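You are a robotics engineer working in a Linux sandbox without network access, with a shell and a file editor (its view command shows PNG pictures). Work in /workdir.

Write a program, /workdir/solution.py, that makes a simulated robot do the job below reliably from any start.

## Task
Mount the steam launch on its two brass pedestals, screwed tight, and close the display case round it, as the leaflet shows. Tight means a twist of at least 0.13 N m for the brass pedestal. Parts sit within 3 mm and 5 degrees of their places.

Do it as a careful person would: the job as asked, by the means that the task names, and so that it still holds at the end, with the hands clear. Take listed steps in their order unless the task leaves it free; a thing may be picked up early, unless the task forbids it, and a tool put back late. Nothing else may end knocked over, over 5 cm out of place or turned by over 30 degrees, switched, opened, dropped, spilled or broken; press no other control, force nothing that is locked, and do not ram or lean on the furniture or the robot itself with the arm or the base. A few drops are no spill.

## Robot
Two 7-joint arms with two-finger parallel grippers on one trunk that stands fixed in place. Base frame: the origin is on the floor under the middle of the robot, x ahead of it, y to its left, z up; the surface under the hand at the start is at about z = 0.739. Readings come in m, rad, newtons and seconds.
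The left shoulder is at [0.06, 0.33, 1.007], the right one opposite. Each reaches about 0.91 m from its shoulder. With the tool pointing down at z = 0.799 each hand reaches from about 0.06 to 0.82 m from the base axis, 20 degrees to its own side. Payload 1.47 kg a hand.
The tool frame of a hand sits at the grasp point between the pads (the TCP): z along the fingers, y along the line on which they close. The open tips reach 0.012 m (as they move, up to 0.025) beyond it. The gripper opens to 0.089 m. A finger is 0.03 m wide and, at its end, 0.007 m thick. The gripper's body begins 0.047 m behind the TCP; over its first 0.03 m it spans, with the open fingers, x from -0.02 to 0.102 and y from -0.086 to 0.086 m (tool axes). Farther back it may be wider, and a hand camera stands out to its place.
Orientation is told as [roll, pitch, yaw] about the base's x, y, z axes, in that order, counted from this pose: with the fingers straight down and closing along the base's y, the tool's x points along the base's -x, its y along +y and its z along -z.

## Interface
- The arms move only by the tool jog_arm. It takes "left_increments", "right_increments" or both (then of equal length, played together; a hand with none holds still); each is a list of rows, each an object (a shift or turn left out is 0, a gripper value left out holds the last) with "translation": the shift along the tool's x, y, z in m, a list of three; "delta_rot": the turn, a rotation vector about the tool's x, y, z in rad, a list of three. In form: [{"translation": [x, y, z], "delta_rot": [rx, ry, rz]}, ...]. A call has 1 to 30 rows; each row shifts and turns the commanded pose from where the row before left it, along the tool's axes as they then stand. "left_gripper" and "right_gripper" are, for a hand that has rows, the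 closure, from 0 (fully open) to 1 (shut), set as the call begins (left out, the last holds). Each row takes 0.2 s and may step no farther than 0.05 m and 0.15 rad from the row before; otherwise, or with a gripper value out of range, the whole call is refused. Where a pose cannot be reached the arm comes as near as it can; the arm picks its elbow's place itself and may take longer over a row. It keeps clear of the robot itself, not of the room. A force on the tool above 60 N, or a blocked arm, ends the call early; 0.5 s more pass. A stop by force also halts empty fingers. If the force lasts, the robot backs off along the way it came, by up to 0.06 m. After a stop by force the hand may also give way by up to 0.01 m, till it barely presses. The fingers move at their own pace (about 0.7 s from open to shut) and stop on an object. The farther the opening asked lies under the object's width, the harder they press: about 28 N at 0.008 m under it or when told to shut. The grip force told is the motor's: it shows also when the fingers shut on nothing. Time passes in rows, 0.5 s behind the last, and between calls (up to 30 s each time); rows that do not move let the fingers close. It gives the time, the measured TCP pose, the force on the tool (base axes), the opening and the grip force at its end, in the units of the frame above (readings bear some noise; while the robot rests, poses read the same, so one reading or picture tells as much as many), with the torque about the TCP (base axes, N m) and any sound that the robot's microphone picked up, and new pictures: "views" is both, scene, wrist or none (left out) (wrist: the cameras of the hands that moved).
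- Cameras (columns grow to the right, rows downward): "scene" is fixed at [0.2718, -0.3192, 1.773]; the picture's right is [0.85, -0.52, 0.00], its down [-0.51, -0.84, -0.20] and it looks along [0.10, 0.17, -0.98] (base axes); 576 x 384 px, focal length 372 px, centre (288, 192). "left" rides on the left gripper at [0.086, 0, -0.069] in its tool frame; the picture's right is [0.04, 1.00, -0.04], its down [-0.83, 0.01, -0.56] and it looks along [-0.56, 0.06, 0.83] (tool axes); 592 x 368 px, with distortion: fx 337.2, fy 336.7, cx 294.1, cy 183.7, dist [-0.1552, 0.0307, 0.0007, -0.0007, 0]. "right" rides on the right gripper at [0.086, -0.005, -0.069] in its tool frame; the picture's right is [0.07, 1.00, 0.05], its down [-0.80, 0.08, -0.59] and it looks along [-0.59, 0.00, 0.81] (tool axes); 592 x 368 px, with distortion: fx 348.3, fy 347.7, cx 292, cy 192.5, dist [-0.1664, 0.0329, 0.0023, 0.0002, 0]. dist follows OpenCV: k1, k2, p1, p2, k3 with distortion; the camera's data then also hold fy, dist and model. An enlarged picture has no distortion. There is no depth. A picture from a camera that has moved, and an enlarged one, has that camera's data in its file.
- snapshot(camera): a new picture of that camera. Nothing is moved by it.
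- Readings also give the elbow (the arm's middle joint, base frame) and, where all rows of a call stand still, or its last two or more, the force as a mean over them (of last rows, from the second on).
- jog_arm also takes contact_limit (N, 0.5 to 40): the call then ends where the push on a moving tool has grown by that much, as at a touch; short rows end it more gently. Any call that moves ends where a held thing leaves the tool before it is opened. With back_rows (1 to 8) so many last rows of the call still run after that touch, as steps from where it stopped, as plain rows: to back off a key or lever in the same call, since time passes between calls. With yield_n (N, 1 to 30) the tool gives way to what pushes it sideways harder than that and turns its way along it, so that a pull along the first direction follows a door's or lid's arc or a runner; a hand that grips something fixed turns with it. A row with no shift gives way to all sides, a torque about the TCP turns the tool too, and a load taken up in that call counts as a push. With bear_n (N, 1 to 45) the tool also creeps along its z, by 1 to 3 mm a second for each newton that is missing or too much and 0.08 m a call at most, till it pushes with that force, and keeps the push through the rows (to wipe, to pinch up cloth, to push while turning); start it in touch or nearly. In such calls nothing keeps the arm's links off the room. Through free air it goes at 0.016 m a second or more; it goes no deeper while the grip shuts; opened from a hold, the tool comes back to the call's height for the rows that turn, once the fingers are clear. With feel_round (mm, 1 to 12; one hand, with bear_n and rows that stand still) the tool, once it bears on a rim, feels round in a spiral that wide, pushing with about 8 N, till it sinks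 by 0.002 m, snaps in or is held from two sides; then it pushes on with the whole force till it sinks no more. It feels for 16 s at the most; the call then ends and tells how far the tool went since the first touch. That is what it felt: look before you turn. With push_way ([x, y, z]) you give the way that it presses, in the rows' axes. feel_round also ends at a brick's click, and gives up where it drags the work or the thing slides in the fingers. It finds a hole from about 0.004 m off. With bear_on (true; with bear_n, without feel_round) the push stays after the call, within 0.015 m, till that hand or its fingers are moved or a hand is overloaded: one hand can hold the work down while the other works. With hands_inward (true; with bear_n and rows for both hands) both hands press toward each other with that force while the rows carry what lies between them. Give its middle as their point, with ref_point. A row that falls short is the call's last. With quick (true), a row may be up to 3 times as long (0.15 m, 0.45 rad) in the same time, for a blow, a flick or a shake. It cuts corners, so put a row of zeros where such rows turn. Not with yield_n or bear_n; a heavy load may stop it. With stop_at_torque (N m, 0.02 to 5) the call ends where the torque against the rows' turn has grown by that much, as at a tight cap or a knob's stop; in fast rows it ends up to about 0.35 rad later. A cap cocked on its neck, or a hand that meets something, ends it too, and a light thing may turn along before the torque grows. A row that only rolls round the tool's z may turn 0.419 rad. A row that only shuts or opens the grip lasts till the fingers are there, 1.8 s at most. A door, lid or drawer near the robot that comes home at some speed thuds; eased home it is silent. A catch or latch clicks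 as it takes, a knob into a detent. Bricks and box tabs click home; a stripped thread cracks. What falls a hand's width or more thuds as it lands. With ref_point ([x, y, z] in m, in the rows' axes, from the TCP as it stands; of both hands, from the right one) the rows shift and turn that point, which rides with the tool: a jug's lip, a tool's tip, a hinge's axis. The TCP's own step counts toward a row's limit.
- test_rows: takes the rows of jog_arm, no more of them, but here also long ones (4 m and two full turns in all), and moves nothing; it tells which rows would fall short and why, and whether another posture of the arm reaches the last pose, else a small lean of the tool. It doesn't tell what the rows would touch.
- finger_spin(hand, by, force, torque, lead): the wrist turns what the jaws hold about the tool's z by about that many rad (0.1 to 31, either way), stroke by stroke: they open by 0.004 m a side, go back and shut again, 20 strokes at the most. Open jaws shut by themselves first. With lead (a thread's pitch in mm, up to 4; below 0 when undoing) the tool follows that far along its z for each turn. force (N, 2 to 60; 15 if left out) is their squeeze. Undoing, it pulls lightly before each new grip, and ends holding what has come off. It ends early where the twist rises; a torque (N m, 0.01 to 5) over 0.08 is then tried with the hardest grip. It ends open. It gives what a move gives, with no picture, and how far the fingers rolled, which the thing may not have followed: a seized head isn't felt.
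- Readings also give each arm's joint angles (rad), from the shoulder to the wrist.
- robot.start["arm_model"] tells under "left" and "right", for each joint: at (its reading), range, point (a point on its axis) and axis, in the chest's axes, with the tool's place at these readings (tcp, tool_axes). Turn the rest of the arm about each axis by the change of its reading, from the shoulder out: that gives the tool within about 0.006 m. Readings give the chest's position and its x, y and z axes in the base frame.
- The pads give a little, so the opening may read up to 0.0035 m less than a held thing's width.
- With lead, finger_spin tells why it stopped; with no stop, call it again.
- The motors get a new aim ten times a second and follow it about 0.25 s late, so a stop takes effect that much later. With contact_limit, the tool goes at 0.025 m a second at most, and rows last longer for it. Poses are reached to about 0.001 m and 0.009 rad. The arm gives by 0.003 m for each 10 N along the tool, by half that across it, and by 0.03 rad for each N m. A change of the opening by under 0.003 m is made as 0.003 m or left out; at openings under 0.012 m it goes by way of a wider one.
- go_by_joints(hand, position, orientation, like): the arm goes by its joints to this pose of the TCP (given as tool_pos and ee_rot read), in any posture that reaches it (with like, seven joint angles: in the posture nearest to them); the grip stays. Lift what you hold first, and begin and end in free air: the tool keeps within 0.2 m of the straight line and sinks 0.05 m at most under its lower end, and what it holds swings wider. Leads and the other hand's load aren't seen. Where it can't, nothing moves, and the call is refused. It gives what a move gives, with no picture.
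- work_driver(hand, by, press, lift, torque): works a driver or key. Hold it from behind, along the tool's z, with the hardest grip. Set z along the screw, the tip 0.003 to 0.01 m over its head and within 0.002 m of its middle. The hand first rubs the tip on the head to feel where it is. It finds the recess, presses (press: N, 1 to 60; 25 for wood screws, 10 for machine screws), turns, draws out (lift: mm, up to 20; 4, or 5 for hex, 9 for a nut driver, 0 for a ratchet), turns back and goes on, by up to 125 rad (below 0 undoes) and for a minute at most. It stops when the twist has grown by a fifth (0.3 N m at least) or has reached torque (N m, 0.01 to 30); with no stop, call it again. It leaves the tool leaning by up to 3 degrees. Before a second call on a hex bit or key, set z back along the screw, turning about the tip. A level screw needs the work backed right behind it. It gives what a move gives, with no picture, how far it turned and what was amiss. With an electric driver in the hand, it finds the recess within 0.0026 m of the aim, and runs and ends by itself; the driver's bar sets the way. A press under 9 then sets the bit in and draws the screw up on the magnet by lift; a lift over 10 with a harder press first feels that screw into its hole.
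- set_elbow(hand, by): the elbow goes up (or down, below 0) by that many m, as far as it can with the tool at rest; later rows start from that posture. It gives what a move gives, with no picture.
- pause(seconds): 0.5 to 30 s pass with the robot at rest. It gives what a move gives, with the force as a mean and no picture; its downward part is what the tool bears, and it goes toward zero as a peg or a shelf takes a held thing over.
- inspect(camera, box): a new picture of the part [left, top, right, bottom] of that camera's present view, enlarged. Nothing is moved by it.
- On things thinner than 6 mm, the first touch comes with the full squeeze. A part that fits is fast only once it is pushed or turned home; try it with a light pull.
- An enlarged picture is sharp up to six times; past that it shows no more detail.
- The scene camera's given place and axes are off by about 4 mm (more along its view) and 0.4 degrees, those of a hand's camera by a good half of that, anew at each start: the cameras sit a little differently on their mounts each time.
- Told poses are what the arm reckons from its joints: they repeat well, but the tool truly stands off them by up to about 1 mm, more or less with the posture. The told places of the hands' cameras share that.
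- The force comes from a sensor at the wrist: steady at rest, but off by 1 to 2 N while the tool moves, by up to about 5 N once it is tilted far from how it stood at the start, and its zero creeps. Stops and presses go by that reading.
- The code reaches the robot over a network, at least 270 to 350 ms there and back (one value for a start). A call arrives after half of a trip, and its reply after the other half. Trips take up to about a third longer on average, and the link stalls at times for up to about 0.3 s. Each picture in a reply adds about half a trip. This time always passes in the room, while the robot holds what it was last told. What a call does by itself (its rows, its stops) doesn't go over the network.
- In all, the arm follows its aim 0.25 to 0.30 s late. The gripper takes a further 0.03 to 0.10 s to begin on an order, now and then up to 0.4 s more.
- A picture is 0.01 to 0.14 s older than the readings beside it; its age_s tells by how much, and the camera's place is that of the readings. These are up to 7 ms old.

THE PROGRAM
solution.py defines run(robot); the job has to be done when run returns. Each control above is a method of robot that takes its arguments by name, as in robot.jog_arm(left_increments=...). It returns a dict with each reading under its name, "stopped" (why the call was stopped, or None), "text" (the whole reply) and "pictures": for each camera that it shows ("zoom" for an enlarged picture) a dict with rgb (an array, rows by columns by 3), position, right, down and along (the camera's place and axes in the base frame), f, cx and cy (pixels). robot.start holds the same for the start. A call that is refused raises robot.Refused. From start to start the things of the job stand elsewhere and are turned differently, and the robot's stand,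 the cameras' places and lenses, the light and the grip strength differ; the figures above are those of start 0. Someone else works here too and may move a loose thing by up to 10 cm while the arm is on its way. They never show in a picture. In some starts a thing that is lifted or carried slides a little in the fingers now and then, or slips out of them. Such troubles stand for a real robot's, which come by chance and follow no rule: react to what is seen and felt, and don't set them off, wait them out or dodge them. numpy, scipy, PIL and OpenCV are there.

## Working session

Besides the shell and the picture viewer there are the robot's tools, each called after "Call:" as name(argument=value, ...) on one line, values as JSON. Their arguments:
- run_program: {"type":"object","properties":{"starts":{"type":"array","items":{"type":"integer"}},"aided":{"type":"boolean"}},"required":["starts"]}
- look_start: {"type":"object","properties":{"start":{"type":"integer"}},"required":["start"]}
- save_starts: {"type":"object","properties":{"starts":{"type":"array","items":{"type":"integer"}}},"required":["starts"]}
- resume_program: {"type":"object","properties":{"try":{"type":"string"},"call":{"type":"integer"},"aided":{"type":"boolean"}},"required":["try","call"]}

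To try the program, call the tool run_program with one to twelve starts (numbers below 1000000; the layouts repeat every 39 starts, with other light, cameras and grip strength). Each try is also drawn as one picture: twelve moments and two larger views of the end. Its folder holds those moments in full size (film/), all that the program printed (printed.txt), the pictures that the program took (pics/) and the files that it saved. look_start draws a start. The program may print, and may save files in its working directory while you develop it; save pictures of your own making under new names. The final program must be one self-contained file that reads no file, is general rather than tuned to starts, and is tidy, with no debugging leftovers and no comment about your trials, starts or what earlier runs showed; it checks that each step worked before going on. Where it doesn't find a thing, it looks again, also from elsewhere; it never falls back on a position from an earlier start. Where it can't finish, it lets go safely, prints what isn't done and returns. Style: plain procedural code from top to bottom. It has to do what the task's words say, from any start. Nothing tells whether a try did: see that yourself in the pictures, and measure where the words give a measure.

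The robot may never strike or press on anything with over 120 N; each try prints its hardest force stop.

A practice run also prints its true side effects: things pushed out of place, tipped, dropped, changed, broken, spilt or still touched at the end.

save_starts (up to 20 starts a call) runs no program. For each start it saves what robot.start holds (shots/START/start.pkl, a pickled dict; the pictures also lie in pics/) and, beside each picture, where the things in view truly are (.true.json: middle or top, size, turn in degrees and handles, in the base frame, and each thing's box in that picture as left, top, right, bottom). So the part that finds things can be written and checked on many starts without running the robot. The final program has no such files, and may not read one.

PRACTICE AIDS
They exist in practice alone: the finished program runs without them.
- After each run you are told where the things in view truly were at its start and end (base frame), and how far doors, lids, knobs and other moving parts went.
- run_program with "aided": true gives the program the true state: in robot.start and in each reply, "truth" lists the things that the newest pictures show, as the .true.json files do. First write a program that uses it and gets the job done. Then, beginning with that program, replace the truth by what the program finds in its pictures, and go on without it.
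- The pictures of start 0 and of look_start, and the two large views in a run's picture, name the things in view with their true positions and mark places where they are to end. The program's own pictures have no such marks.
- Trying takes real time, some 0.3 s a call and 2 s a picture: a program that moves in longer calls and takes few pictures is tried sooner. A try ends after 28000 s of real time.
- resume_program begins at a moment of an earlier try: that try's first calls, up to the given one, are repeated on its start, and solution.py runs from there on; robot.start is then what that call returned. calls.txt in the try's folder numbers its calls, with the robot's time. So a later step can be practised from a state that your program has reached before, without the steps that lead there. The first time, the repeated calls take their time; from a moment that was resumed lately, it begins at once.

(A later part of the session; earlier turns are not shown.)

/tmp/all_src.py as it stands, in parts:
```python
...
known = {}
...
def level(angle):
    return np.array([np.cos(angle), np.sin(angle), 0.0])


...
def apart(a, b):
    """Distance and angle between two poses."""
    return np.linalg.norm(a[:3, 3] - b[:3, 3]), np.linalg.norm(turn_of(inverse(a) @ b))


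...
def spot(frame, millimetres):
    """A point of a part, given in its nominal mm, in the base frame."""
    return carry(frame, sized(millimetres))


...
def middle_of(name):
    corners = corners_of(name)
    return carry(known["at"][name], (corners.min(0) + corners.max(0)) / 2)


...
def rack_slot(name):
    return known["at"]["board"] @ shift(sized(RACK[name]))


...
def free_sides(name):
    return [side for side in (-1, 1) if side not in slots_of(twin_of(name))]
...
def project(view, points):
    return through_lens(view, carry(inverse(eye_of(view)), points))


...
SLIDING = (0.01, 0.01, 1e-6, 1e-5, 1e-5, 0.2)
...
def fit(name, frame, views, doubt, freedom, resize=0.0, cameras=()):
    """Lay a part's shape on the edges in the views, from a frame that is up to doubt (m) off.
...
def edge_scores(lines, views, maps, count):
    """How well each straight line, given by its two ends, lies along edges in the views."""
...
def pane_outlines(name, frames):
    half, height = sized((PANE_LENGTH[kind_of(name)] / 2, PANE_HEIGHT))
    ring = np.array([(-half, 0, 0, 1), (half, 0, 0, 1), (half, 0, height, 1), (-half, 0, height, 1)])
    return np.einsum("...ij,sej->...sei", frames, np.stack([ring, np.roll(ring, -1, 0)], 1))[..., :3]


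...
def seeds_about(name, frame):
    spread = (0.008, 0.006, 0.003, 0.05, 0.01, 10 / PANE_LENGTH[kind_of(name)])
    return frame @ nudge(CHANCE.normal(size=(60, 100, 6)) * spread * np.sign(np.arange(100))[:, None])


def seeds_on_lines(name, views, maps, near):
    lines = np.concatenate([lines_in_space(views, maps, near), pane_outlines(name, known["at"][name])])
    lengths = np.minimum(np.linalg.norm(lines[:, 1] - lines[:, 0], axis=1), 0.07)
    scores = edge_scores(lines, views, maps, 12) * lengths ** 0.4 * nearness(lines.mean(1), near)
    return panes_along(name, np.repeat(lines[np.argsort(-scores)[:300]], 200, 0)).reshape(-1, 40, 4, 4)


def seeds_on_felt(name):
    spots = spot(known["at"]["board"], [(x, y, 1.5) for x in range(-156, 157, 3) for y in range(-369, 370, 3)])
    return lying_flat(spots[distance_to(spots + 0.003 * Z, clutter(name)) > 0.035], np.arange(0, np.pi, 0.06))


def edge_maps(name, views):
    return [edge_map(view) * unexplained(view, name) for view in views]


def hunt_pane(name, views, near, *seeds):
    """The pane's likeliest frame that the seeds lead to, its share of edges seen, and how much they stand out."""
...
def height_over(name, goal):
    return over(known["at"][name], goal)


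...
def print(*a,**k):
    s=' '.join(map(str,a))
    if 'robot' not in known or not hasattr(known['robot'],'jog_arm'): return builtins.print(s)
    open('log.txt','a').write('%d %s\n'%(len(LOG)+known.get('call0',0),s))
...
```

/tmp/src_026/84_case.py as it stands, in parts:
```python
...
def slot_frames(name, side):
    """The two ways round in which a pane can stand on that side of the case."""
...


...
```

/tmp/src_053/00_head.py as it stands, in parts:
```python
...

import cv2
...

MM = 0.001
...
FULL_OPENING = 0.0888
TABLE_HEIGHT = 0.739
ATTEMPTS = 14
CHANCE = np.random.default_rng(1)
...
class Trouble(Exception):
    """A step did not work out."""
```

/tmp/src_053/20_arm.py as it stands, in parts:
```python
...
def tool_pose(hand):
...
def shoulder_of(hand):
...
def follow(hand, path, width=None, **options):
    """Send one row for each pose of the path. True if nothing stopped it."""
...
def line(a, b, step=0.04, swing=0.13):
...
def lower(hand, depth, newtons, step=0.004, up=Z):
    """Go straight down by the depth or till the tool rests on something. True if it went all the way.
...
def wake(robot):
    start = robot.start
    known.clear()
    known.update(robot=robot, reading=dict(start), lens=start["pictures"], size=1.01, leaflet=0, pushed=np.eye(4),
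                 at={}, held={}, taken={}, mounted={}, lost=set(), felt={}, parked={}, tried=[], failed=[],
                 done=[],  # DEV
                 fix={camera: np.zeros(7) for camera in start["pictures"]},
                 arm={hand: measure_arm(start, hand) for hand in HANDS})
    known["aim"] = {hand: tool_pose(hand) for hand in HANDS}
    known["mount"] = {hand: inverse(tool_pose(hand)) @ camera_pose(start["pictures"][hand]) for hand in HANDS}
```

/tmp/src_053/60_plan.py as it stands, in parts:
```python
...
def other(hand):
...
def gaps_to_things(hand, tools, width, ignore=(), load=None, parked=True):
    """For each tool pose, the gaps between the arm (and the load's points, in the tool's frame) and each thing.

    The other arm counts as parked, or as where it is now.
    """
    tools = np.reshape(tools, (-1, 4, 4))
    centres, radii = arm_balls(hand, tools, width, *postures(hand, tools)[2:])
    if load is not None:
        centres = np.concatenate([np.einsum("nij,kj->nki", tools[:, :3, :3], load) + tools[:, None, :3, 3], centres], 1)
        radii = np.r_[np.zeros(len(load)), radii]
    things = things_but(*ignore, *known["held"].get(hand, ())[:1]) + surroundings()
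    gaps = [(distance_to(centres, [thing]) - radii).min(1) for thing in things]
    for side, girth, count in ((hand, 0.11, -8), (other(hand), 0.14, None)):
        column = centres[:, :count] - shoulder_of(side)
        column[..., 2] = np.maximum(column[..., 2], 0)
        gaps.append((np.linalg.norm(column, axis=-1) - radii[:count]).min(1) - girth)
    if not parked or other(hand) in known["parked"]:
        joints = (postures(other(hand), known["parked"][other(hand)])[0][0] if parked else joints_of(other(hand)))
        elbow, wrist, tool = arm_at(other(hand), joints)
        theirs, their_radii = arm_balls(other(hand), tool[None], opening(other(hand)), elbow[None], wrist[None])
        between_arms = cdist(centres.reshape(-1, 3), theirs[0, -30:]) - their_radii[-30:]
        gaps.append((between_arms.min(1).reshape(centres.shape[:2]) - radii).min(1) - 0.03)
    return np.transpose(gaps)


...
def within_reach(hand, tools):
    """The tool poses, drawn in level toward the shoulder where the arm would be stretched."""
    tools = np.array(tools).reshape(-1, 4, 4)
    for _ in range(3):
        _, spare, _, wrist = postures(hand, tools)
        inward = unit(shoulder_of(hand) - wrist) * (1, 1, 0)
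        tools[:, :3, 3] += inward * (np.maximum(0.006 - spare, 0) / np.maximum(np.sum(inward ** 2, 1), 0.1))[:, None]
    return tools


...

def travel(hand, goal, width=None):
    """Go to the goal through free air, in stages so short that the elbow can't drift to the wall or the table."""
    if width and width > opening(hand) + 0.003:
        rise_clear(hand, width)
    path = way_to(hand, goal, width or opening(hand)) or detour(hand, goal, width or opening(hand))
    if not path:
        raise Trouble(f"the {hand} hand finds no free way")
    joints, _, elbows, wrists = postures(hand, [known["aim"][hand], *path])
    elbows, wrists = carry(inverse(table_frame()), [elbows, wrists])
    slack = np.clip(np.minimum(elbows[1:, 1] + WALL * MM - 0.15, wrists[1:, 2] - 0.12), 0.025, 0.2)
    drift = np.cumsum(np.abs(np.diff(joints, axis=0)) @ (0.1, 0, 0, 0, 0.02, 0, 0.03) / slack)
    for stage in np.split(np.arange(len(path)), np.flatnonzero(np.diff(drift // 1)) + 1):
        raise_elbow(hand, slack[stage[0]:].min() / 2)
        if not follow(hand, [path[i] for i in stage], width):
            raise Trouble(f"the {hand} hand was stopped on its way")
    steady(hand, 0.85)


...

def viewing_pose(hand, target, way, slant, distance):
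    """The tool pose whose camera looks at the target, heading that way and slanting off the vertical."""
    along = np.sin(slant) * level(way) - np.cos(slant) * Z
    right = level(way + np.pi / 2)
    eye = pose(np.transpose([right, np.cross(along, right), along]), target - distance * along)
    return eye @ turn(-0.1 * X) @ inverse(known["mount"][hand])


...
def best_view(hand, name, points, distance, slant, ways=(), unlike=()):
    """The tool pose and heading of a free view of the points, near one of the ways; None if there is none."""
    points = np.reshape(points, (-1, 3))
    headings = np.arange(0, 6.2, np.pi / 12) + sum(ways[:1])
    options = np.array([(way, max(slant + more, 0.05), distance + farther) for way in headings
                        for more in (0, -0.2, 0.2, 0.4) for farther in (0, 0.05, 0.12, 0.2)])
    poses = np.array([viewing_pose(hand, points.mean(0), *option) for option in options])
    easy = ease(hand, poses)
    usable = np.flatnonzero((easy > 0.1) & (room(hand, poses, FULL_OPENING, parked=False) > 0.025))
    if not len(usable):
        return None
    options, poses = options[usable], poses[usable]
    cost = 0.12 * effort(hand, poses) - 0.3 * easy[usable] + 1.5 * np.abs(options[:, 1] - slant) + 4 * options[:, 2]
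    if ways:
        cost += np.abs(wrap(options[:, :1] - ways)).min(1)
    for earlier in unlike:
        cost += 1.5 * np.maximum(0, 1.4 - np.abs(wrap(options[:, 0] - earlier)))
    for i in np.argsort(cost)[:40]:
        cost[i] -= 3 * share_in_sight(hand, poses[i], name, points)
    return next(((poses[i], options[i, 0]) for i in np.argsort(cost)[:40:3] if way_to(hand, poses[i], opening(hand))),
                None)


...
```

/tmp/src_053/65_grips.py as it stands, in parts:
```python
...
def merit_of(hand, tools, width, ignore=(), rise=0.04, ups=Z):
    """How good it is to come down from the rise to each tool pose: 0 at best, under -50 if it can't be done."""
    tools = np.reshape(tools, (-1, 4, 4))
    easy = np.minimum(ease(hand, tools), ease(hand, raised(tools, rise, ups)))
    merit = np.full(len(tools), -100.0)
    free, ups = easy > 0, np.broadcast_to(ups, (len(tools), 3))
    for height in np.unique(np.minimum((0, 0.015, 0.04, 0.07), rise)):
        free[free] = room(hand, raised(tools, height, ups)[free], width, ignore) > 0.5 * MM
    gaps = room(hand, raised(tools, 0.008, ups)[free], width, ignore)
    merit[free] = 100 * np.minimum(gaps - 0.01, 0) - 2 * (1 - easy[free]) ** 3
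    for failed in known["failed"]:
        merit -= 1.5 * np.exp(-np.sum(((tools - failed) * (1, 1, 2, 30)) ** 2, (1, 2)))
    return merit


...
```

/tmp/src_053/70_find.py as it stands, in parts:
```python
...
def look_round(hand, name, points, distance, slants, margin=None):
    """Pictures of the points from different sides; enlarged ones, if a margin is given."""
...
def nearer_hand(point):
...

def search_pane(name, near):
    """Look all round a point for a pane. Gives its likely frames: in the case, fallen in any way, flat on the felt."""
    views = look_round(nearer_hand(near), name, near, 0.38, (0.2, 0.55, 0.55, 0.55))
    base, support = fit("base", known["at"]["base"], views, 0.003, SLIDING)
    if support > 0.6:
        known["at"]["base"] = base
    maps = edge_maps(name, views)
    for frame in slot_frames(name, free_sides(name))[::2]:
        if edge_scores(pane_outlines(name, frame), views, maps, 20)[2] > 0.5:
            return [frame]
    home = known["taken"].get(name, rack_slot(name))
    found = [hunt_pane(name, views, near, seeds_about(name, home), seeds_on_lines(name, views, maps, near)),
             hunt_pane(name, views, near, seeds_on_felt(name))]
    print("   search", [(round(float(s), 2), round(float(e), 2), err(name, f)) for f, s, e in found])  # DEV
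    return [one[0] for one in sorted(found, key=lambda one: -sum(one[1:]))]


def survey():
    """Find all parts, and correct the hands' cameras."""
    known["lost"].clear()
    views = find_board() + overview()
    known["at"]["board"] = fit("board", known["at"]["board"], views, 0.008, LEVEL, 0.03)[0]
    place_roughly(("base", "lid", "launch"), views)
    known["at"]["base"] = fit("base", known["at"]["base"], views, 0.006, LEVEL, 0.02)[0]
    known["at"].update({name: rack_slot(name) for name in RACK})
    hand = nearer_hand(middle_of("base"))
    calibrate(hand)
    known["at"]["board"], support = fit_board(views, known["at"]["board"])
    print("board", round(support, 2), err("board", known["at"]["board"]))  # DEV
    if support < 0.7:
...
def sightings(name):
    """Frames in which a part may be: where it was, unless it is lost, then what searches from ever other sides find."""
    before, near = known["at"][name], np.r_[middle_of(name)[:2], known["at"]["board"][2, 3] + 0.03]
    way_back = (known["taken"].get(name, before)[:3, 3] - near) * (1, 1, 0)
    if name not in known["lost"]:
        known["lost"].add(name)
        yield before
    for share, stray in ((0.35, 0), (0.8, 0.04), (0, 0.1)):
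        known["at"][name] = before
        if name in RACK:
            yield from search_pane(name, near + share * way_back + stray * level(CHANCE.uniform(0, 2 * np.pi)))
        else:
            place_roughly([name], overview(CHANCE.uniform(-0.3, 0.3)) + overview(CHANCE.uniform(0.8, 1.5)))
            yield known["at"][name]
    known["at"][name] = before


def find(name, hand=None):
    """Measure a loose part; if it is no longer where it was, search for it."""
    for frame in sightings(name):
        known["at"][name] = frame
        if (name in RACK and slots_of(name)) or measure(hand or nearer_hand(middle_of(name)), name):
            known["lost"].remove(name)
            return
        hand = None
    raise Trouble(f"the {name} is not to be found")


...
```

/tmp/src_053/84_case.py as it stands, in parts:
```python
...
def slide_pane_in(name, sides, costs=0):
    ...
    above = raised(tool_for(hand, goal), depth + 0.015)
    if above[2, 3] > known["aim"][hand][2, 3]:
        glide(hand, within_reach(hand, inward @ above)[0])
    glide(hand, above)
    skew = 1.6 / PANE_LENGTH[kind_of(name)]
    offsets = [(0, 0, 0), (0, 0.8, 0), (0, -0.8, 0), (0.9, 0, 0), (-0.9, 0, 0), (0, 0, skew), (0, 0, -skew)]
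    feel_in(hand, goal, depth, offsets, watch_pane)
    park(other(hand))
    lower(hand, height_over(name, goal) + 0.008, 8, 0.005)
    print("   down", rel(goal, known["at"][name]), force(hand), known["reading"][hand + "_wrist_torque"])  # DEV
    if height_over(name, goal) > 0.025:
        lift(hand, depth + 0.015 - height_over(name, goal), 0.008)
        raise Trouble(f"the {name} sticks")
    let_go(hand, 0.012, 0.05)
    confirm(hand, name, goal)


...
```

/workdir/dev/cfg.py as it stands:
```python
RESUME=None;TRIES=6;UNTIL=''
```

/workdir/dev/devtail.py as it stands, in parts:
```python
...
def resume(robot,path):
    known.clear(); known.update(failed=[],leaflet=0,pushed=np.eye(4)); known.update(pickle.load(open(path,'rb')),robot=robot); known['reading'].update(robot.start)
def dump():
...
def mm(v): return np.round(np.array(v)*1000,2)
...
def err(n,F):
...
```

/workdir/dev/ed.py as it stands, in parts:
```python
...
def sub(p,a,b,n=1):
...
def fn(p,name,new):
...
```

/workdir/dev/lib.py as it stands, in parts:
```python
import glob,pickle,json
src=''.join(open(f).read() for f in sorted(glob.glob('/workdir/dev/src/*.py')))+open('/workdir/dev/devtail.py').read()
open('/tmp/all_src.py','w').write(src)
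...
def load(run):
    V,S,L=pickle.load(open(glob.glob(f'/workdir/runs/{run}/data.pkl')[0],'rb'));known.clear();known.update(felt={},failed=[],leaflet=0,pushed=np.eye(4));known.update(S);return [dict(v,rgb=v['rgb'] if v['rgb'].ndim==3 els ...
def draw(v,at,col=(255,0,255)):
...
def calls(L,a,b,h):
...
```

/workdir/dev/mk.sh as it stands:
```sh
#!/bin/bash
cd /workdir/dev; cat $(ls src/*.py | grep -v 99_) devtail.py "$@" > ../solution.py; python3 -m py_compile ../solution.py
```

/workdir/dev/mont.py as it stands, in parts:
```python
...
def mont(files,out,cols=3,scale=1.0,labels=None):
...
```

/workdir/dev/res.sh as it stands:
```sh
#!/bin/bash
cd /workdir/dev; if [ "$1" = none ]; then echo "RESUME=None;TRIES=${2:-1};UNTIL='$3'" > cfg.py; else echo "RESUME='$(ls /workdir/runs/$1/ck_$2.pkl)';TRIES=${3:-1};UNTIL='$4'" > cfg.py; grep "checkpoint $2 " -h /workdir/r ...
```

```bash
cd /workdir/dev && ./lg 054_start149 420 600 plan | head -50; cat src/55_glass.py
```

```text
422 measure long pane 2 left 1.07 err [0.7 1.7 -0.1] 1.0
424 glance long pane 2 [0.94] [0. -0.81 -0. ] mm [-0. -0. -0.] mrad err [0.9 0.9 -0.1]
427 grip long pane 2 left 2.9 2.93 0 [-0.56 0.07 -0.01] mm [0.8 -7.5 -1.3] mrad [0.7 -0.1 -0.3]
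428 Trouble: the long pane 2 slipped out of the fingers
438 search [(0.88, 0.72, 'err [1. 0.6 -0.1]'), (0.53, 0.24, 'err [7.5 59.7 -62.2]')]
443 measure long pane 2 left 1.21 err [0.4 1.6 -1.7] 0.999
447 measure long pane 2 left 1.05 err [0.8 0.8 -0.1] 0.999
449 glance long pane 2 [0.96] [-0. 0.16 -0. ] mm [0. 0. -0.] mrad err [0.9 0.6 -0.1]
452 grip long pane 2 left 2.9 2.93 0 [0.11 0.42 -0.56] mm [2.1 2.9 -3.2] mrad [1.2 -0.9 -0.2]
454 Trouble: the long pane 2 slipped out of the fingers
463 board 0.93 0.93 [0.36 -1.62 0. ] mm [-0. 0. -1.1] mrad
474 search [(0.61, 0.07, 'err [103.2 129.1 -36.6]'), (0.45, 0.09, 'err [81.9 265.7 -28.5]')]
478 measure long pane 2 left 0.41 err [108.2 115.9 -32.1] 0.814
483 measure long pane 2 left 0.44 err [81.1 260.4 -24.4] 0.047
491 search [(0.29, 0.16, 'err [40.5 195.9 6.4]'), (0.56, -0.13, 'err [76.8 259.5 -20.6]')]
495 measure long pane 2 left 0.27 err [51.7 197.9 -3.3] 0.003
499 measure long pane 2 left 0.57 err [81.8 264. -28.6] 0.051
508 search [(0.52, 0.22, 'err [142.7 166.3 41. ]'), (0.6, 0.02, 'err [143.7 73.8 -82.1]')]
512 measure long pane 2 left 0.41 err [144. 175.9 40.7] 0.063
517 measure long pane 2 left 0.6 err [136.4 99.4 -92.1] -0.142
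517 Trouble: the long pane 2 is not to be found
526 search [(0.64, 0.1, 'err [80. 144.7 -68. ]'), (0.53, 0.12, 'err [83.5 261. -26.1]')]
530 measure long pane 2 left 0.7 err [79.2 147.2 -72.9] 0.21
534 measure long pane 2 left 0.67 err [79.4 147. -73.4] 0.208
542 search [(0.45, 0.28, 'err [114.9 145. 23.7]'), (0.5, 0.05, 'err [81.9 265.8 -30.7]')]
546 measure long pane 2 left 0.65 err [114.5 144.6 25.3] 0.051
550 measure long pane 2 left 0.5 err [81.4 264.8 -23.1] -0.04
558 search [(0.36, 0.03, 'err [121.6 277.7 89.9]'), (0.52, 0.1, 'err [81.7 265.8 -28.4]')]
562 measure long pane 2 left 0.5 err [82.1 264. -31.2] 0.051
566 measure long pane 2 left 0.35 err [124. 281.1 83.4] -0.015
576 search [(0.59, 0.14, 'err [127.8 167.6 -29.3]'), (0.58, 0.12, 'err [134.2 104. -81.5]')]
580 measure long pane 2 left 0.62 err [138.7 160. -26.6] 0.991
585 measure long pane 2 left 0.54 err [135.8 102.4 -92.3] -0.096
585 Trouble: the long pane 2 is not to be found
591 board 0.94 0.94 [0.7 -2.16 0. ] mm [-0. 0. -0.7] mrad


# ---------------------------------------------------------------- finding glass by its outline

HEADINGS = 18


def unexplained(view, name):
    """How much each pixel counts: not at all on the fingers or on other things' edges, and less beyond the board."""
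    marked = np.zeros(view["rgb"].shape[:2], np.uint8)
    for shape, frame in things_but(name, view=view):
        points, directions = visible_edges(view, shape, frame, [])[:2]
        dashes = project(view, place(frame, np.stack([points - 0.004 * directions, points + 0.004 * directions], 1)))
        cv2.polylines(marked, dashes.round().astype(np.int32), False, 1, 4)
    rim = np.linspace([(-170, y, 0) for y in range(-400, 401, 40)], [(200, y, 0) for y in range(-400, 401, 40)], 10)
    over_board = cover(view, spot(known["at"]["board"], rim.reshape(-1, 3)))
    return np.float32(unobstructed(view) * (marked == 0) * (0.4 + 0.6 * over_board))


def edge_map(view):
    """For each heading and pixel, how much a straight edge stands out there from noise and grain: -0.5 to 1."""
    if "edges" not in view:
        image = np.log(view["rgb"].astype(np.float32) + 20) @ np.float32([(1, 1, 0), (1, -1, 1), (1, 0, -1)])
        y, x = np.mgrid[-12:13, -12:13]
        layers = []
        for angle in np.arange(HEADINGS) * np.pi / HEADINGS:
            along, across = x * np.cos(angle) + y * np.sin(angle), y * np.cos(angle) - x * np.sin(angle)
            energy = cv2.filter2D(image, -1, across * np.exp(-0.5 * ((along / 5) ** 2 + across ** 2))) ** 2
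            energy = cv2.GaussianBlur(energy, (0, 0), 1.1)
            around = cv2.GaussianBlur(np.log(energy + 0.3 * np.median(energy[::4, ::4], (0, 1)) + 1e-9), (0, 0), 7)
            layers.append(np.clip(np.log(np.sum(energy / np.exp(around), 2) / 3.2 + 1e-9), -0.5, 1))
        view["edges"] = np.float32(layers)
    return view["edges"]


def edge_scores(lines, views, maps, count):
    """How well each straight line, given by its two ends, lies along edges in the views."""
    total = 0
    for view, edges in zip(views, maps):
        first, last = np.moveaxis(carry(inverse(eye_of(view)), lines), -2, 0)
        pixels = through_lens(view, np.linspace(first, last, count + 1, dtype=np.float32))
        layer = np.rint(heading(np.diff(pixels, axis=0).T) * HEADINGS / np.pi).astype(int) % HEADINGS
        column, row = np.rint((pixels[1:] + pixels[:-1]).T / 2).astype(int)
        total += edges.ravel()[np.ravel_multi_index((layer, row, column), edges.shape, "clip")].T
    return total.mean(0) / len(views)


def straight_edges(view, edges):
    """Pairs of rays to the ends of the longest straight edges."""
    ends, lengths = [np.zeros((2, 2))], [0]
    for layer, angle in zip(edges, np.arange(HEADINGS) * np.pi / HEADINGS):
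        for outline in cv2.findContours(np.uint8(layer > 0.3), cv2.RETR_LIST, cv2.CHAIN_APPROX_NONE)[0]:
            if len(outline) > 36:
                direction, middle = cv2.fitLine(outline, cv2.DIST_HUBER, 0, 0.01, 0.01).reshape(2, 2)
                along = (outline[:, 0] - middle) @ direction
                if abs(direction @ level(angle)[:2]) > np.cos(0.7 * np.pi / HEADINGS):
                    ends.append(middle + np.outer((along.min() + 3, along.max() - 3), direction))
                    lengths.append(np.ptp(along) * sample(layer, np.linspace(*ends[-1], 9)).mean())
    return rays(view, np.array(ends)[np.argsort(lengths)[-150:]]).reshape(-1, 2, 3)


def within_search(lines, near):
    local = lines - (*near[:2], known["at"]["board"][2, 3])
    return np.all((np.linalg.norm(local, axis=-1) < 0.27) & (local[..., 2] > -0.016), -1)


def nearness(points, near):
    return 1 / (1 + (np.linalg.norm((points - near)[..., :2], axis=-1) / 0.16) ** 4)


def lines_in_space(views, maps, near):
    """Where the straight edges of any two views meet over the table: the lines' ends."""
    sights = [(eye_of(view)[:3, 3], straight_edges(view, edges)) for view, edges in zip(views, maps)]
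    lines = []
    for (eye, ends), (other_eye, other_ends) in permutations(sights, 2):
        normals = unit(np.cross(other_ends[:, 0], other_ends[:, 1]))
        depths = (normals @ (other_eye - eye)) / (ends @ normals.T + 1e-9)
        points = eye + np.einsum("nem,nek->nmek", depths, ends)
        spans = other_ends[:, 1] - other_ends[:, 0]
        along = np.einsum("nmek,mk->nme", unit(points - other_eye), spans) / (np.sum(spans ** 2, 1)[:, None] + 1e-12)
        lines.append(points[(along.max(2) > -0.3) & (along.min(2) < 0.3)])
    lines = np.concatenate(lines)
    return lines[within_search(lines, near)]


def pane_outlines(name, frames):
    half, height = sized((PANE_LENGTH[kind_of(name)] / 2, PANE_HEIGHT))
    ring = np.array([(-half, 0, 0, 1), (half, 0, 0, 1), (half, 0, height, 1), (-half, 0, height, 1)])
    return np.einsum("...ij,sej->...sei", frames, np.stack([ring, np.roll(ring, -1, 0)], 1))[..., :3]


def panes_along(name, lines):
    """For each line, a frame by chance in which one of the pane's edges lies along it."""
    along = unit(lines[:, 1] - lines[:, 0])
    inward = unit(np.cross(along, CHANCE.normal(size=along.shape)))
    is_side = CHANCE.random((len(lines), 1)) < 0.4
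    sides = sized((PANE_LENGTH[kind_of(name)], PANE_HEIGHT))
    length, breadth = np.where(is_side, sides[::-1], sides).T[..., None]
    play = np.abs(length - np.linalg.norm(lines[:, 1] - lines[:, 0], axis=1, keepdims=True))
    middle = lines.mean(1) + along * play * CHANCE.uniform(-0.5, 0.5, play.shape) + inward * breadth / 2
    x, z = np.where(is_side, inward, along), np.where(is_side, along, inward)
    return pose(np.stack([x, np.cross(z, x), z], 2), middle - z * sides[1] / 2)


def flipped(frame):
    return frame @ turn_about(sized(PANE_HEIGHT / 2) * Z, np.pi * X)


def outline_scores(name, frames, views, maps, near, count):
    outlines = pane_outlines(name, frames)
    scores = np.mean(edge_scores(outlines, views, maps, count) + within_search(outlines, near) - 1, -1)
    return scores * nearness(outlines.mean((-3, -2)), near)


def settle_outlines(name, frames, views, maps, near):
    """Shake groups of frames into the few in which the pane's outline lies best on the edges."""
    half, middle = sized(PANE_LENGTH[kind_of(name)] / 2), shift(sized(PANE_HEIGHT / 2) * Z)
    stride = 0.004 / np.array([1, 1, 1, 0.06, half, half])
    for count, kept, brood in ((5, 300, 40), (5, 150, 60), (6, 80, 60), (8, 50, 60), (10, 30, 60), (12, 20, 60),
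                               (16, 12, 60), (20, 4, 1)):
        scores = np.concatenate([outline_scores(name, some, views, maps, near, count) for some in batches(frames)])
        best = frames[np.arange(len(frames)), scores.argmax(1)][np.argsort(-scores.max(1))[:2500]]
        marks = np.c_[(best @ middle)[:, :3, 3], 0.03 * np.abs(best[:, :3, 0])]
        best = best[~np.tril(cdist(marks, marks) < 0.005, -1).any(1)][:kept]
        steps = CHANCE.normal(size=(len(best), brood, 6)) * stride * np.linspace(0, 1, brood)[:, None]
        frames, stride = best[:, None] @ middle @ nudge(steps) @ inverse(middle), 0.8 * stride
    return [frame if frame[2, 2] > 0 else flipped(frame) for frame in best]


def lying_flat(middles, yaws):
    """For each middle and each yaw, the frame of a pane that lies on its face."""
    lying = turn(np.pi / 2 * X) @ shift(-sized(PANE_HEIGHT / 2) * Z)
    return shift(middles)[:, None] @ np.array([turn(yaw * Z) @ lying for yaw in yaws])


def bedded(name, frame):
    """A pane that seems to lie nearly flat on the felt lies quite flat."""
    corners, height = pane_outlines(name, frame)[:, 0], known["at"]["board"][2, 3] + sized(PANE_THICKNESS / 2)
    if np.abs(corners[:, 2] - height).max() > 0.005:
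        return frame
    return lying_flat([(*corners.mean(0)[:2], height)], [heading(frame[:3, 0])])[0, 0]


def seeds_about(name, frame):
    spread = (0.008, 0.006, 0.003, 0.05, 0.01, 10 / PANE_LENGTH[kind_of(name)])
    return frame @ nudge(CHANCE.normal(size=(60, 100, 6)) * spread * np.sign(np.arange(100))[:, None])


def seeds_on_lines(name, views, maps, near):
    lines = np.concatenate([lines_in_space(views, maps, near), pane_outlines(name, known["at"][name])])
    lengths = np.minimum(np.linalg.norm(lines[:, 1] - lines[:, 0], axis=1), 0.07)
    scores = edge_scores(lines, views, maps, 12) * lengths ** 0.4 * nearness(lines.mean(1), near)
    return panes_along(name, np.repeat(lines[np.argsort(-scores)[:300]], 200, 0)).reshape(-1, 40, 4, 4)


def seeds_on_felt(name):
    spots = spot(known["at"]["board"], [(x, y, 1.5) for x in range(-156, 157, 3) for y in range(-369, 370, 3)])
    return lying_flat(spots[distance_to(spots + 0.003 * Z, clutter(name)) > 0.035], np.arange(0, np.pi, 0.06))


def edge_maps(name, views):
    return [edge_map(view) * unexplained(view, name) for view in views]


def hunt_pane(name, views, near, *seeds):
    """The pane's likeliest frame that the seeds lead to, its share of edges seen, and how much they stand out."""
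    maps = edge_maps(name, views)
    frames = [frame for groups in seeds for frame in settle_outlines(name, groups, views, maps, near)]
    fits = [fit(name, frame, views, 0.0015, LOOSE) for frame in (seeds[0][0, 0], *frames)]
    fits = [(frame, seen, edge_scores(pane_outlines(name, frame), views, maps, 20).mean()) for frame, seen in fits]
    known["scores"] = [(round(float(s), 2), round(float(e), 2)) for f, s, e in fits]  # DEV
    return max(fits, key=lambda found: sum(found[1:]))
```

View /workdir/runs/054_start149/film.png

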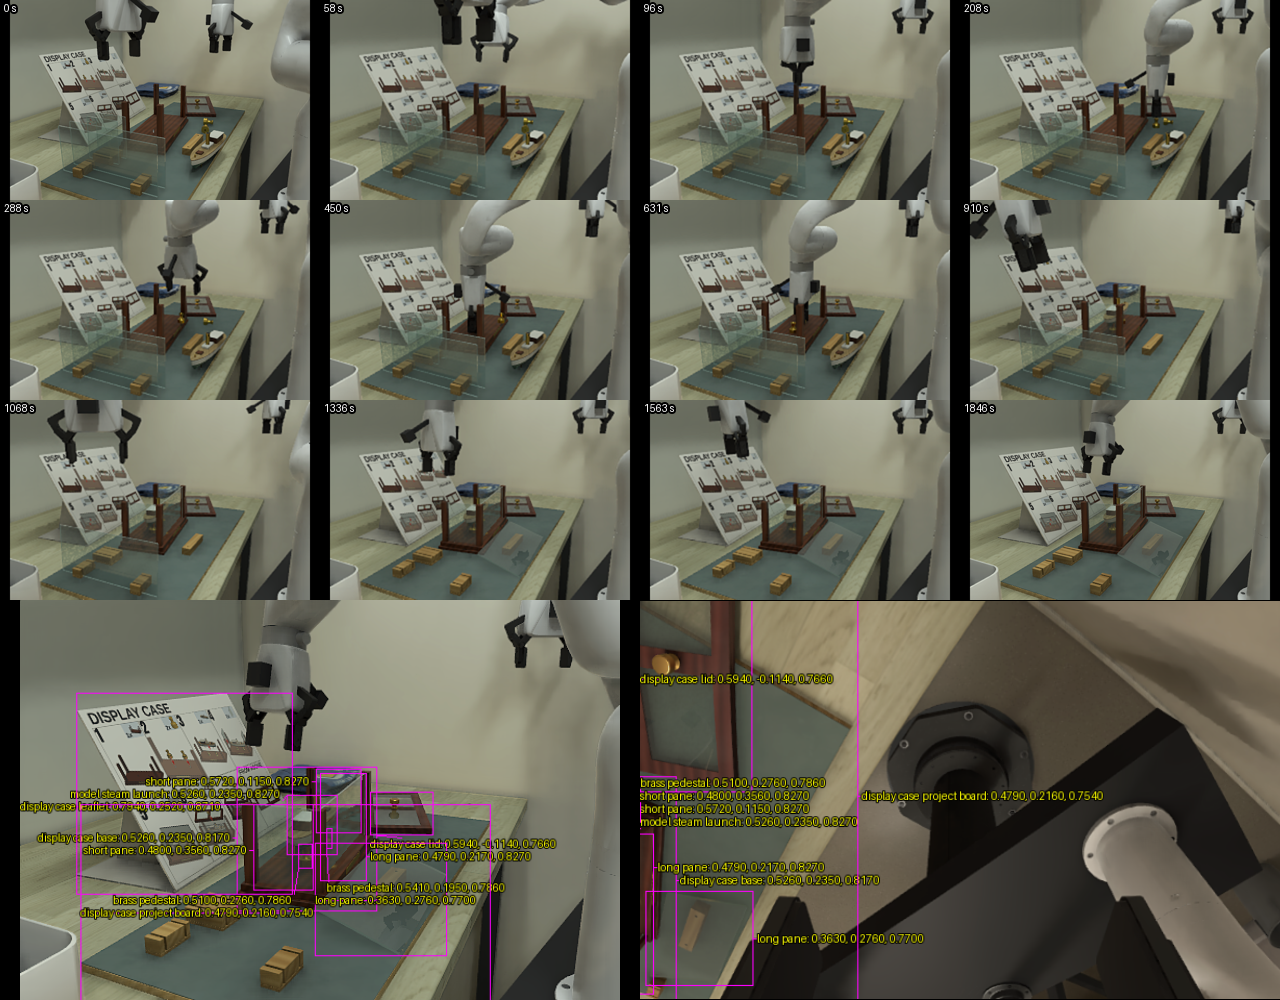

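```bash
cd /workdir/dev && ./r <<'E'
V,L=load('054_start149')
calls(L,452,456,'left')
for i in (452,453,454,455): print([(t['centre'],t['yaw'],t['tilt']) for t in L[i][2]['truth'] if t['name']=='long pane'])
ck('054_start149','t454');print(middle_of('long pane 2'),known['taken']['long pane 2'][:3,3],known['at']['board'][:3,3])
vs=[v for v in V if 463<v['call']<512 and v['rgb'].shape[1]==592 and 'dist' in v or 0][:12]
print([v['call'] for v in V if 463<v['call']<512], V[-1].keys())
vs=[v for v in V if 463<v['call']<509 and L[v['call']-1][0]=='snapshot']
ims=[]
for v in vs:
    im=v['rgb'].copy();p=project(v,np.array([[0.363,0.276,0.77]]))[0];cv2.circle(im,tuple(int(x) for x in p),5,(255,0,255),1);ims.append(im)
mont(ims,'/tmp/a.png',4,0.6)
E
```

```text
452 jog_ 2  [426.5 529.2 863.4] [1.2, -0.9, -0.2] 2.9 
453 jog_ 4  [426.8 529.  894.6] [0.4, 0.2, -0.6] 2.9 
454 jog_ 19  [ 504.5  341.3 1044.6] [0.6, -0.3, -0.1] 0.0 stopped in row 13 (left hand): the held thing left the tool; the comma
455 jog_ 2  [ 504.6  341.2 1044.7] [0.5, -0.2, -0.2] 8.0 
456 jog_ 0  [ 504.6  341.2 1044.7] [0.6, -0.2, -0.2] 8.0 
[([0.427, 0.531, 0.821], 13.0, 2), ([0.479, 0.217, 0.827], -69.0, 0)]
[([0.369, 0.278, 0.774], -74.0, 84), ([0.479, 0.217, 0.827], -69.0, 0)]
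[([0.363, 0.276, 0.77], -75.0, 109), ([0.479, 0.217, 0.827], -69.0, 0)]
[([0.363, 0.276, 0.77], -75.0, 109), ([0.479, 0.217, 0.827], -69.0, 0)]
[0.5048 0.3423 0.9909] [0.4254 0.5338 0.7534] [0.4794 0.2173 0.7495]
[467, 469, 472, 474, 476, 478, 481, 483, 485, 487, 489, 491, 493, 495, 497, 499, 501, 503, 506, 508, 510] dict_keys(['rgb', 'camera', 'told', 'focal', 'centre', 'dist', 'held', 'tool', 'width', 'call', 'at', 'fingers'])
```

View /tmp/a.png

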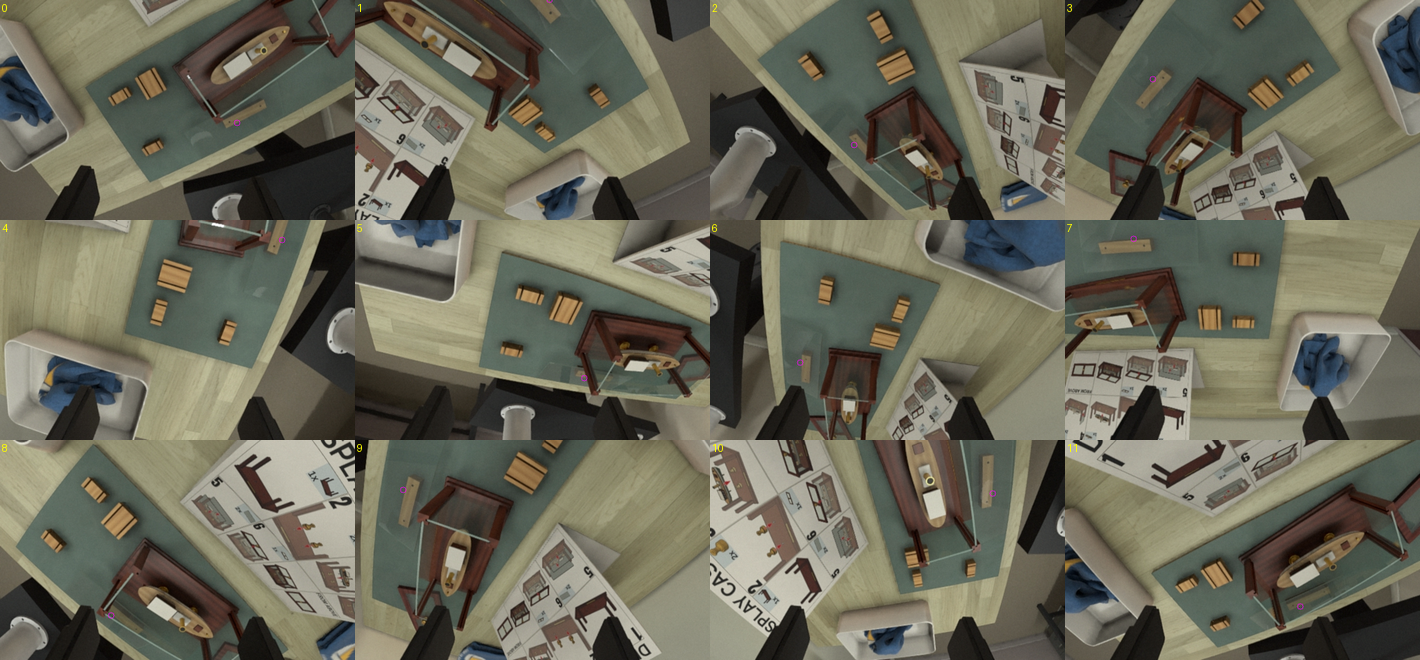

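```bash
cd /workdir/dev && cat ed.py && ./r <<'E'
V,L=load('054_start149')
vs=[v for v in V if 463<v['call']<509 and L[v['call']-1][0]=='snapshot']
n='long pane 2'
import time
for near in ((0.38,0.3,0.78),(0.42,0.33,0.78),(0.36,0.2,0.78)):
  for idx in ((1,3,9,10),(0,1,2,3),(8,9,10,11)):
    t=time.time()
    views=[vs[i] for i in idx];near=np.array(near)
    maps=edge_maps(n,views)
    f,s,e=hunt_pane(n,views,near,seeds_on_lines(n,views,maps,near))
    print(near,idx,round(s,2),round(e,2),mid(n,f),round(time.time()-t,1))
E
```

```text
import re
def sub(p,a,b,n=1):
    p='/workdir/dev/'+p;s=open(p).read()
    assert a in s,(p,a[:60])
    open(p,'w').write(s.replace(a,b) if n==0 else s.replace(a,b,n))
def fn(p,name,new):
    p='/workdir/dev/'+p;s=open(p).read()
    lines=s.split('\n');i=[k for k,l in enumerate(lines) if l.startswith('def %s('%name)][0];j=i+1
    while j<len(lines) and (lines[j]=='' or lines[j][0]==' '): j+=1
    new=new.strip('\n').split('\n')+['',''] if new else []
    open(p,'w').write('\n'.join(lines[:i]+new+(lines[j:] or [''])))
[0.38 0.3  0.78] (1, 3, 9, 10) 0.65 0.23 [0.3627 0.2776 0.7719] 5.1
[0.38 0.3  0.78] (0, 1, 2, 3) 0.6 0.27 [0.3628 0.277  0.7716] 3.9
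[0.38 0.3  0.78] (8, 9, 10, 11) 0.73 0.23 [0.3598 0.2779 0.7658] 4.0
[0.42 0.33 0.78] (1, 3, 9, 10) 0.65 0.24 [0.3628 0.2773 0.7717] 2.8
[0.42 0.33 0.78] (0, 1, 2, 3) 0.6 0.25 [0.3629 0.277  0.7718] 2.6
[0.42 0.33 0.78] (8, 9, 10, 11) 0.75 0.25 [0.3608 0.2783 0.7684] 2.7
[0.36 0.2  0.78] (1, 3, 9, 10) 0.47 0.1 [0.3266 0.243  0.844 ] 2.6
[0.36 0.2  0.78] (0, 1, 2, 3) 0.56 0.14 [0.3587 0.2762 0.7659] 2.6
[0.36 0.2  0.78] (8, 9, 10, 11) 0.74 0.22 [0.3596 0.2778 0.7655] 2.7
```

```bash
cd /workdir/dev && python3 - <<'E'
from ed import *
fn('src/70_find.py','search_pane','''
def search_pane(name, near):
    """Look all round a point for a pane. Gives its likely frames: in the case, fallen in any way, flat on the felt."""
    views = look_round(nearer_hand(near), name, near, 0.38, (0.2, 0.55, 0.55, 0.55))
    base, support = fit("base", known["at"]["base"], views, 0.003, SLIDING)
    if support > 0.6:
        known["at"]["base"] = base
    maps = edge_maps(name, views)
    for frame in slot_frames(name, free_sides(name))[::2]:
        if edge_scores(pane_outlines(name, frame), views, maps, 20)[2] > 0.5:
            return [frame]
    home = known["taken"].get(name, rack_slot(name))
    around = [hunt_pane(name, views, point, seeds_on_lines(name, views, maps, point))
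              for point in (near + 0.11 * level(way) for way in np.arange(5) * 0.4 * np.pi)]
    found = [hunt_pane(name, views, near, seeds_about(name, home), seeds_on_lines(name, views, maps, near)),
             hunt_pane(name, views, near, seeds_on_felt(name)), max(around, key=lambda one: sum(one[1:]))]
    print("   search", mm(near), [(round(float(s), 2), round(float(e), 2), err(name, f)) for f, s, e in found])  # DEV
    return [one[0] for one in sorted(found, key=lambda one: -sum(one[1:]))]


def place_to_search(likely):
    """The point over the board that is nearest to the likely ones, yet away from those searched round before."""
    points = spot(known["at"]["board"], [(x, y, 30) for x in range(-120, 141, 20) for y in range(-300, 361, 20)])
    costs = cdist(points, likely).mean(1)
    for earlier in known["searched"]:
        costs += 0.1 * np.exp(-np.sum((points - earlier) ** 2, 1) / 0.11 ** 2)
    known["searched"].append(points[costs.argmin()])
    return known["searched"][-1]
''')
sub('src/70_find.py','''    for share, stray in ((0.35, 0), (0.8, 0.04), (0, 0.1)):
''','''    for _ in range(3):
''')
sub('src/70_find.py','''search_pane(name, near + share * way_back + stray * level(CHANCE.uniform(0, 2 * np.pi)))''','''search_pane(name, place_to_search(near + np.outer((0, 0.35, 0.9), way_back)))''')
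sub('src/70_find.py','''            known["lost"].remove(name)
            return
''','''            known["lost"].remove(name)
            known["searched"].clear()
            return
''')
sub('src/20_arm.py','''tried=[], failed=[],
''','''tried=[], failed=[],
                 searched=[],
''')
sub('src/60_plan.py','''    for side, girth, count in ((hand, 0.11, -8), (other(hand), 0.14, None)):
        column = centres[:, :count] - shoulder_of(side)
        column[..., 2] = np.maximum(column[..., 2], 0)
''','''    for top, height, girth, count in ((shoulder_of(hand), 1, 0.11, -8), (shoulder_of(other(hand)), 1, 0.14, None),
                                      (MAST_TOP, 1, 0.05, None), (ROBOT_HEAD, 0, 0.1, None)):
        column = centres[:, :count] - top
        column[..., 2] -= np.clip(column[..., 2], -height, 0)
''')
sub('src/00_head.py','''TABLE_HEIGHT = 0.739
''','''MAST_TOP, ROBOT_HEAD = (-0.085, 0, 1.7), (-0.05, 0, 1.52)
TABLE_HEIGHT = 0.739
''')
sub('src/60_plan.py','''        if not follow(hand, [path[i] for i in stage], width):
            raise Trouble(f"the {hand} hand was stopped on its way")
''','''        poses = [known["aim"][hand]] + [path[i] for i in stage]
        if not follow(hand, poses[1:], width):
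            known["failed"].append(goal)
            retrace(hand, poses)
            raise Trouble(f"the {hand} hand was stopped on its way")
''')
sub('src/60_plan.py','''def travel(hand''','''def retrace(hand, poses):
    """Go back a few steps along the poses on which the hand was stopped."""
    reached = np.argmin([np.dot(apart(tool_pose(hand), frame), (1, 0.1)) for frame in poses])
    back = [tool_pose(hand), *poses[:max(reached, 1)][:-5:-1]]
    follow(hand, [frame for a, b in zip(back, back[1:]) for frame in line(a, b)])


def travel(hand''')
sub('src/65_grips.py','''    for failed in known["failed"]:
        merit -= 1.5 * np.exp(-np.sum(((tools - failed) * (1, 1, 2, 30)) ** 2, (1, 2)))
    return merit
''','''    return merit - failures_near(tools)
''')
sub('src/60_plan.py','''def viewing_pose(''','''def failures_near(tools, reach=0.033):
    """For each tool pose, a cost that grows with each one like it that did not work out."""
    return sum(1.5 * np.exp(-np.sum(((tools - failed) * (1, 1, 2, 1 / reach)) ** 2, (1, 2)))
               for failed in known["failed"])


def viewing_pose(''')
sub('src/60_plan.py','''    if ways:
        cost += np.abs''','''    cost += failures_near(poses, 0.15)
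    if ways:
        cost += np.abs''')
sub('devtail.py','known.update(failed=[],','known.update(searched=[],failed=[],')
sub('lib.py','felt={},failed=[]','felt={},searched=[],failed=[]')
sub('src/84_case.py','''    lower(hand, height_over(name, goal) + 0.008, 8, 0.005)
''','''    for newtons in (4, 8):
        if height_over(name, goal) > 1.2 * MM:
            lower(hand, height_over(name, goal) + 0.008, newtons, 0.005)
''')
E
grep -n '"failed"' src/*.py; sed -n '/^def wake/,$p' src/20_arm.py
```

```text
src/60_plan.py:224:            known["failed"].append(goal)
src/60_plan.py:258:               for failed in known["failed"])
src/80_handle.py:29:        known["failed"].append(tool)
src/80_handle.py:38:        known["failed"].append(tool)
def wake(robot):
    start = robot.start
    known.clear()
    known.update(robot=robot, reading=dict(start), lens=start["pictures"], size=1.01, leaflet=0, pushed=np.eye(4),
                 at={}, held={}, taken={}, mounted={}, lost=set(), felt={}, parked={}, tried=[], failed=[],
                 searched=[],
                 done=[],  # DEV
                 fix={camera: np.zeros(7) for camera in start["pictures"]},
                 arm={hand: measure_arm(start, hand) for hand in HANDS})
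    known["aim"] = {hand: tool_pose(hand) for hand in HANDS}
    known["mount"] = {hand: inverse(tool_pose(hand)) @ camera_pose(start["pictures"][hand]) for hand in HANDS}
```

```bash
cd /workdir/dev && ./res.sh 054_start149 t454 8
```

```text
454 == checkpoint t454 call 454 t 1091.8 cpu 152 MB 498
```

Call:
resume_program(try="054_start149", call=454, aided=true)

```text
start 149: the program ran to its end; ended at 1280 s after 82 calls; force stops 0; side effects: none; picture: runs/056_start149/film.png
truly, at the start (base frame, m): display case base middle [0.525, 0.234, 0.817], turned -69.0 degrees; model steam launch middle [0.306, 0.298, 0.789], turned 96.0 degrees; display case lid middle [0.593, -0.114, 0.766], turned 125.0 degrees; long pane middle [0.424, 0.533, 0.81], turned 13.0 degrees; short pane middle [0.508, 0.47, 0.81], turned 13.0 degrees; long pane middle [0.432, 0.5, 0.81], turned 13.0 degrees; short pane middle [0.516, 0.436, 0.81], turned 13.0 degrees; brass pedestal middle [0.414, 0.127, 0.762], turned 28.0 degrees; brass pedestal middle [0.438, 0.064, 0.762], turned 108.0 degrees; display case project board middle [0.478, 0.216, 0.754], turned -77.0 degrees; display case leaflet middle [0.794, 0.252, 0.871], turned -72.0 degrees
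truly, at the end (base frame, m): display case base middle [0.526, 0.235, 0.817], turned -69.0 degrees; model steam launch middle [0.527, 0.235, 0.827], turned -69.0 degrees; display case lid middle [0.526, 0.235, 0.894], turned 111.0 degrees; long pane middle [0.573, 0.254, 0.827], turned -69.0 degrees; short pane middle [0.573, 0.115, 0.827], turned 21.0 degrees; long pane middle [0.48, 0.217, 0.827], turned -69.0 degrees; short pane middle [0.481, 0.356, 0.827], turned 21.0 degrees; brass pedestal middle [0.511, 0.276, 0.786], turned 73.0 degrees
536 Done
```

```bash
cd /workdir/dev && ./res.sh 054_start156 shorts 8
```

```text
379 == checkpoint shorts call 379 t 969.5 cpu 142 MB 372
```

Call:
resume_program(try="054_start156", call=379, aided=true)

```text
start 156: the program ran to its end; ended at 1168 s after 100 calls; force stops 0; side effects: none; picture: runs/057_start156/film.png
truly, at the start (base frame, m): display case base middle [0.437, -0.066, 0.817], turned -80.0 degrees; model steam launch middle [0.271, 0.125, 0.789], turned 87.0 degrees; display case lid middle [0.392, -0.388, 0.766], turned 6.0 degrees; long pane middle [0.449, 0.26, 0.81], turned -3.0 degrees; short pane middle [0.511, 0.176, 0.81], turned -3.0 degrees; long pane middle [0.447, 0.226, 0.81], turned -3.0 degrees; short pane middle [0.509, 0.142, 0.81], turned -3.0 degrees; brass pedestal middle [0.466, 0.12, 0.763], turned 97.0 degrees; brass pedestal middle [0.308, -0.197, 0.763], turned 23.0 degrees; display case project board middle [0.412, -0.054, 0.755], turned -93.0 degrees; display case leaflet middle [0.766, -0.07, 0.872], turned -85.0 degrees
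truly, at the end (base frame, m): display case base middle [0.437, -0.067, 0.817], turned -80.0 degrees; model steam launch middle [0.437, -0.067, 0.827], turned -80.0 degrees; display case lid middle [0.437, -0.067, 0.892], turned 100.0 degrees; long pane middle [0.486, -0.059, 0.827], turned -80.0 degrees; short pane middle [0.459, -0.192, 0.827], turned 10.0 degrees; long pane middle [0.388, -0.075, 0.827], turned -80.0 degrees; short pane middle [0.415, 0.059, 0.827], turned 10.0 degrees; brass pedestal middle [0.43, -0.025, 0.787], turned -23.0 degrees; brass pedestal middle [0.444, -0.109, 0.787], turned -26.0 degrees
479 Done
```

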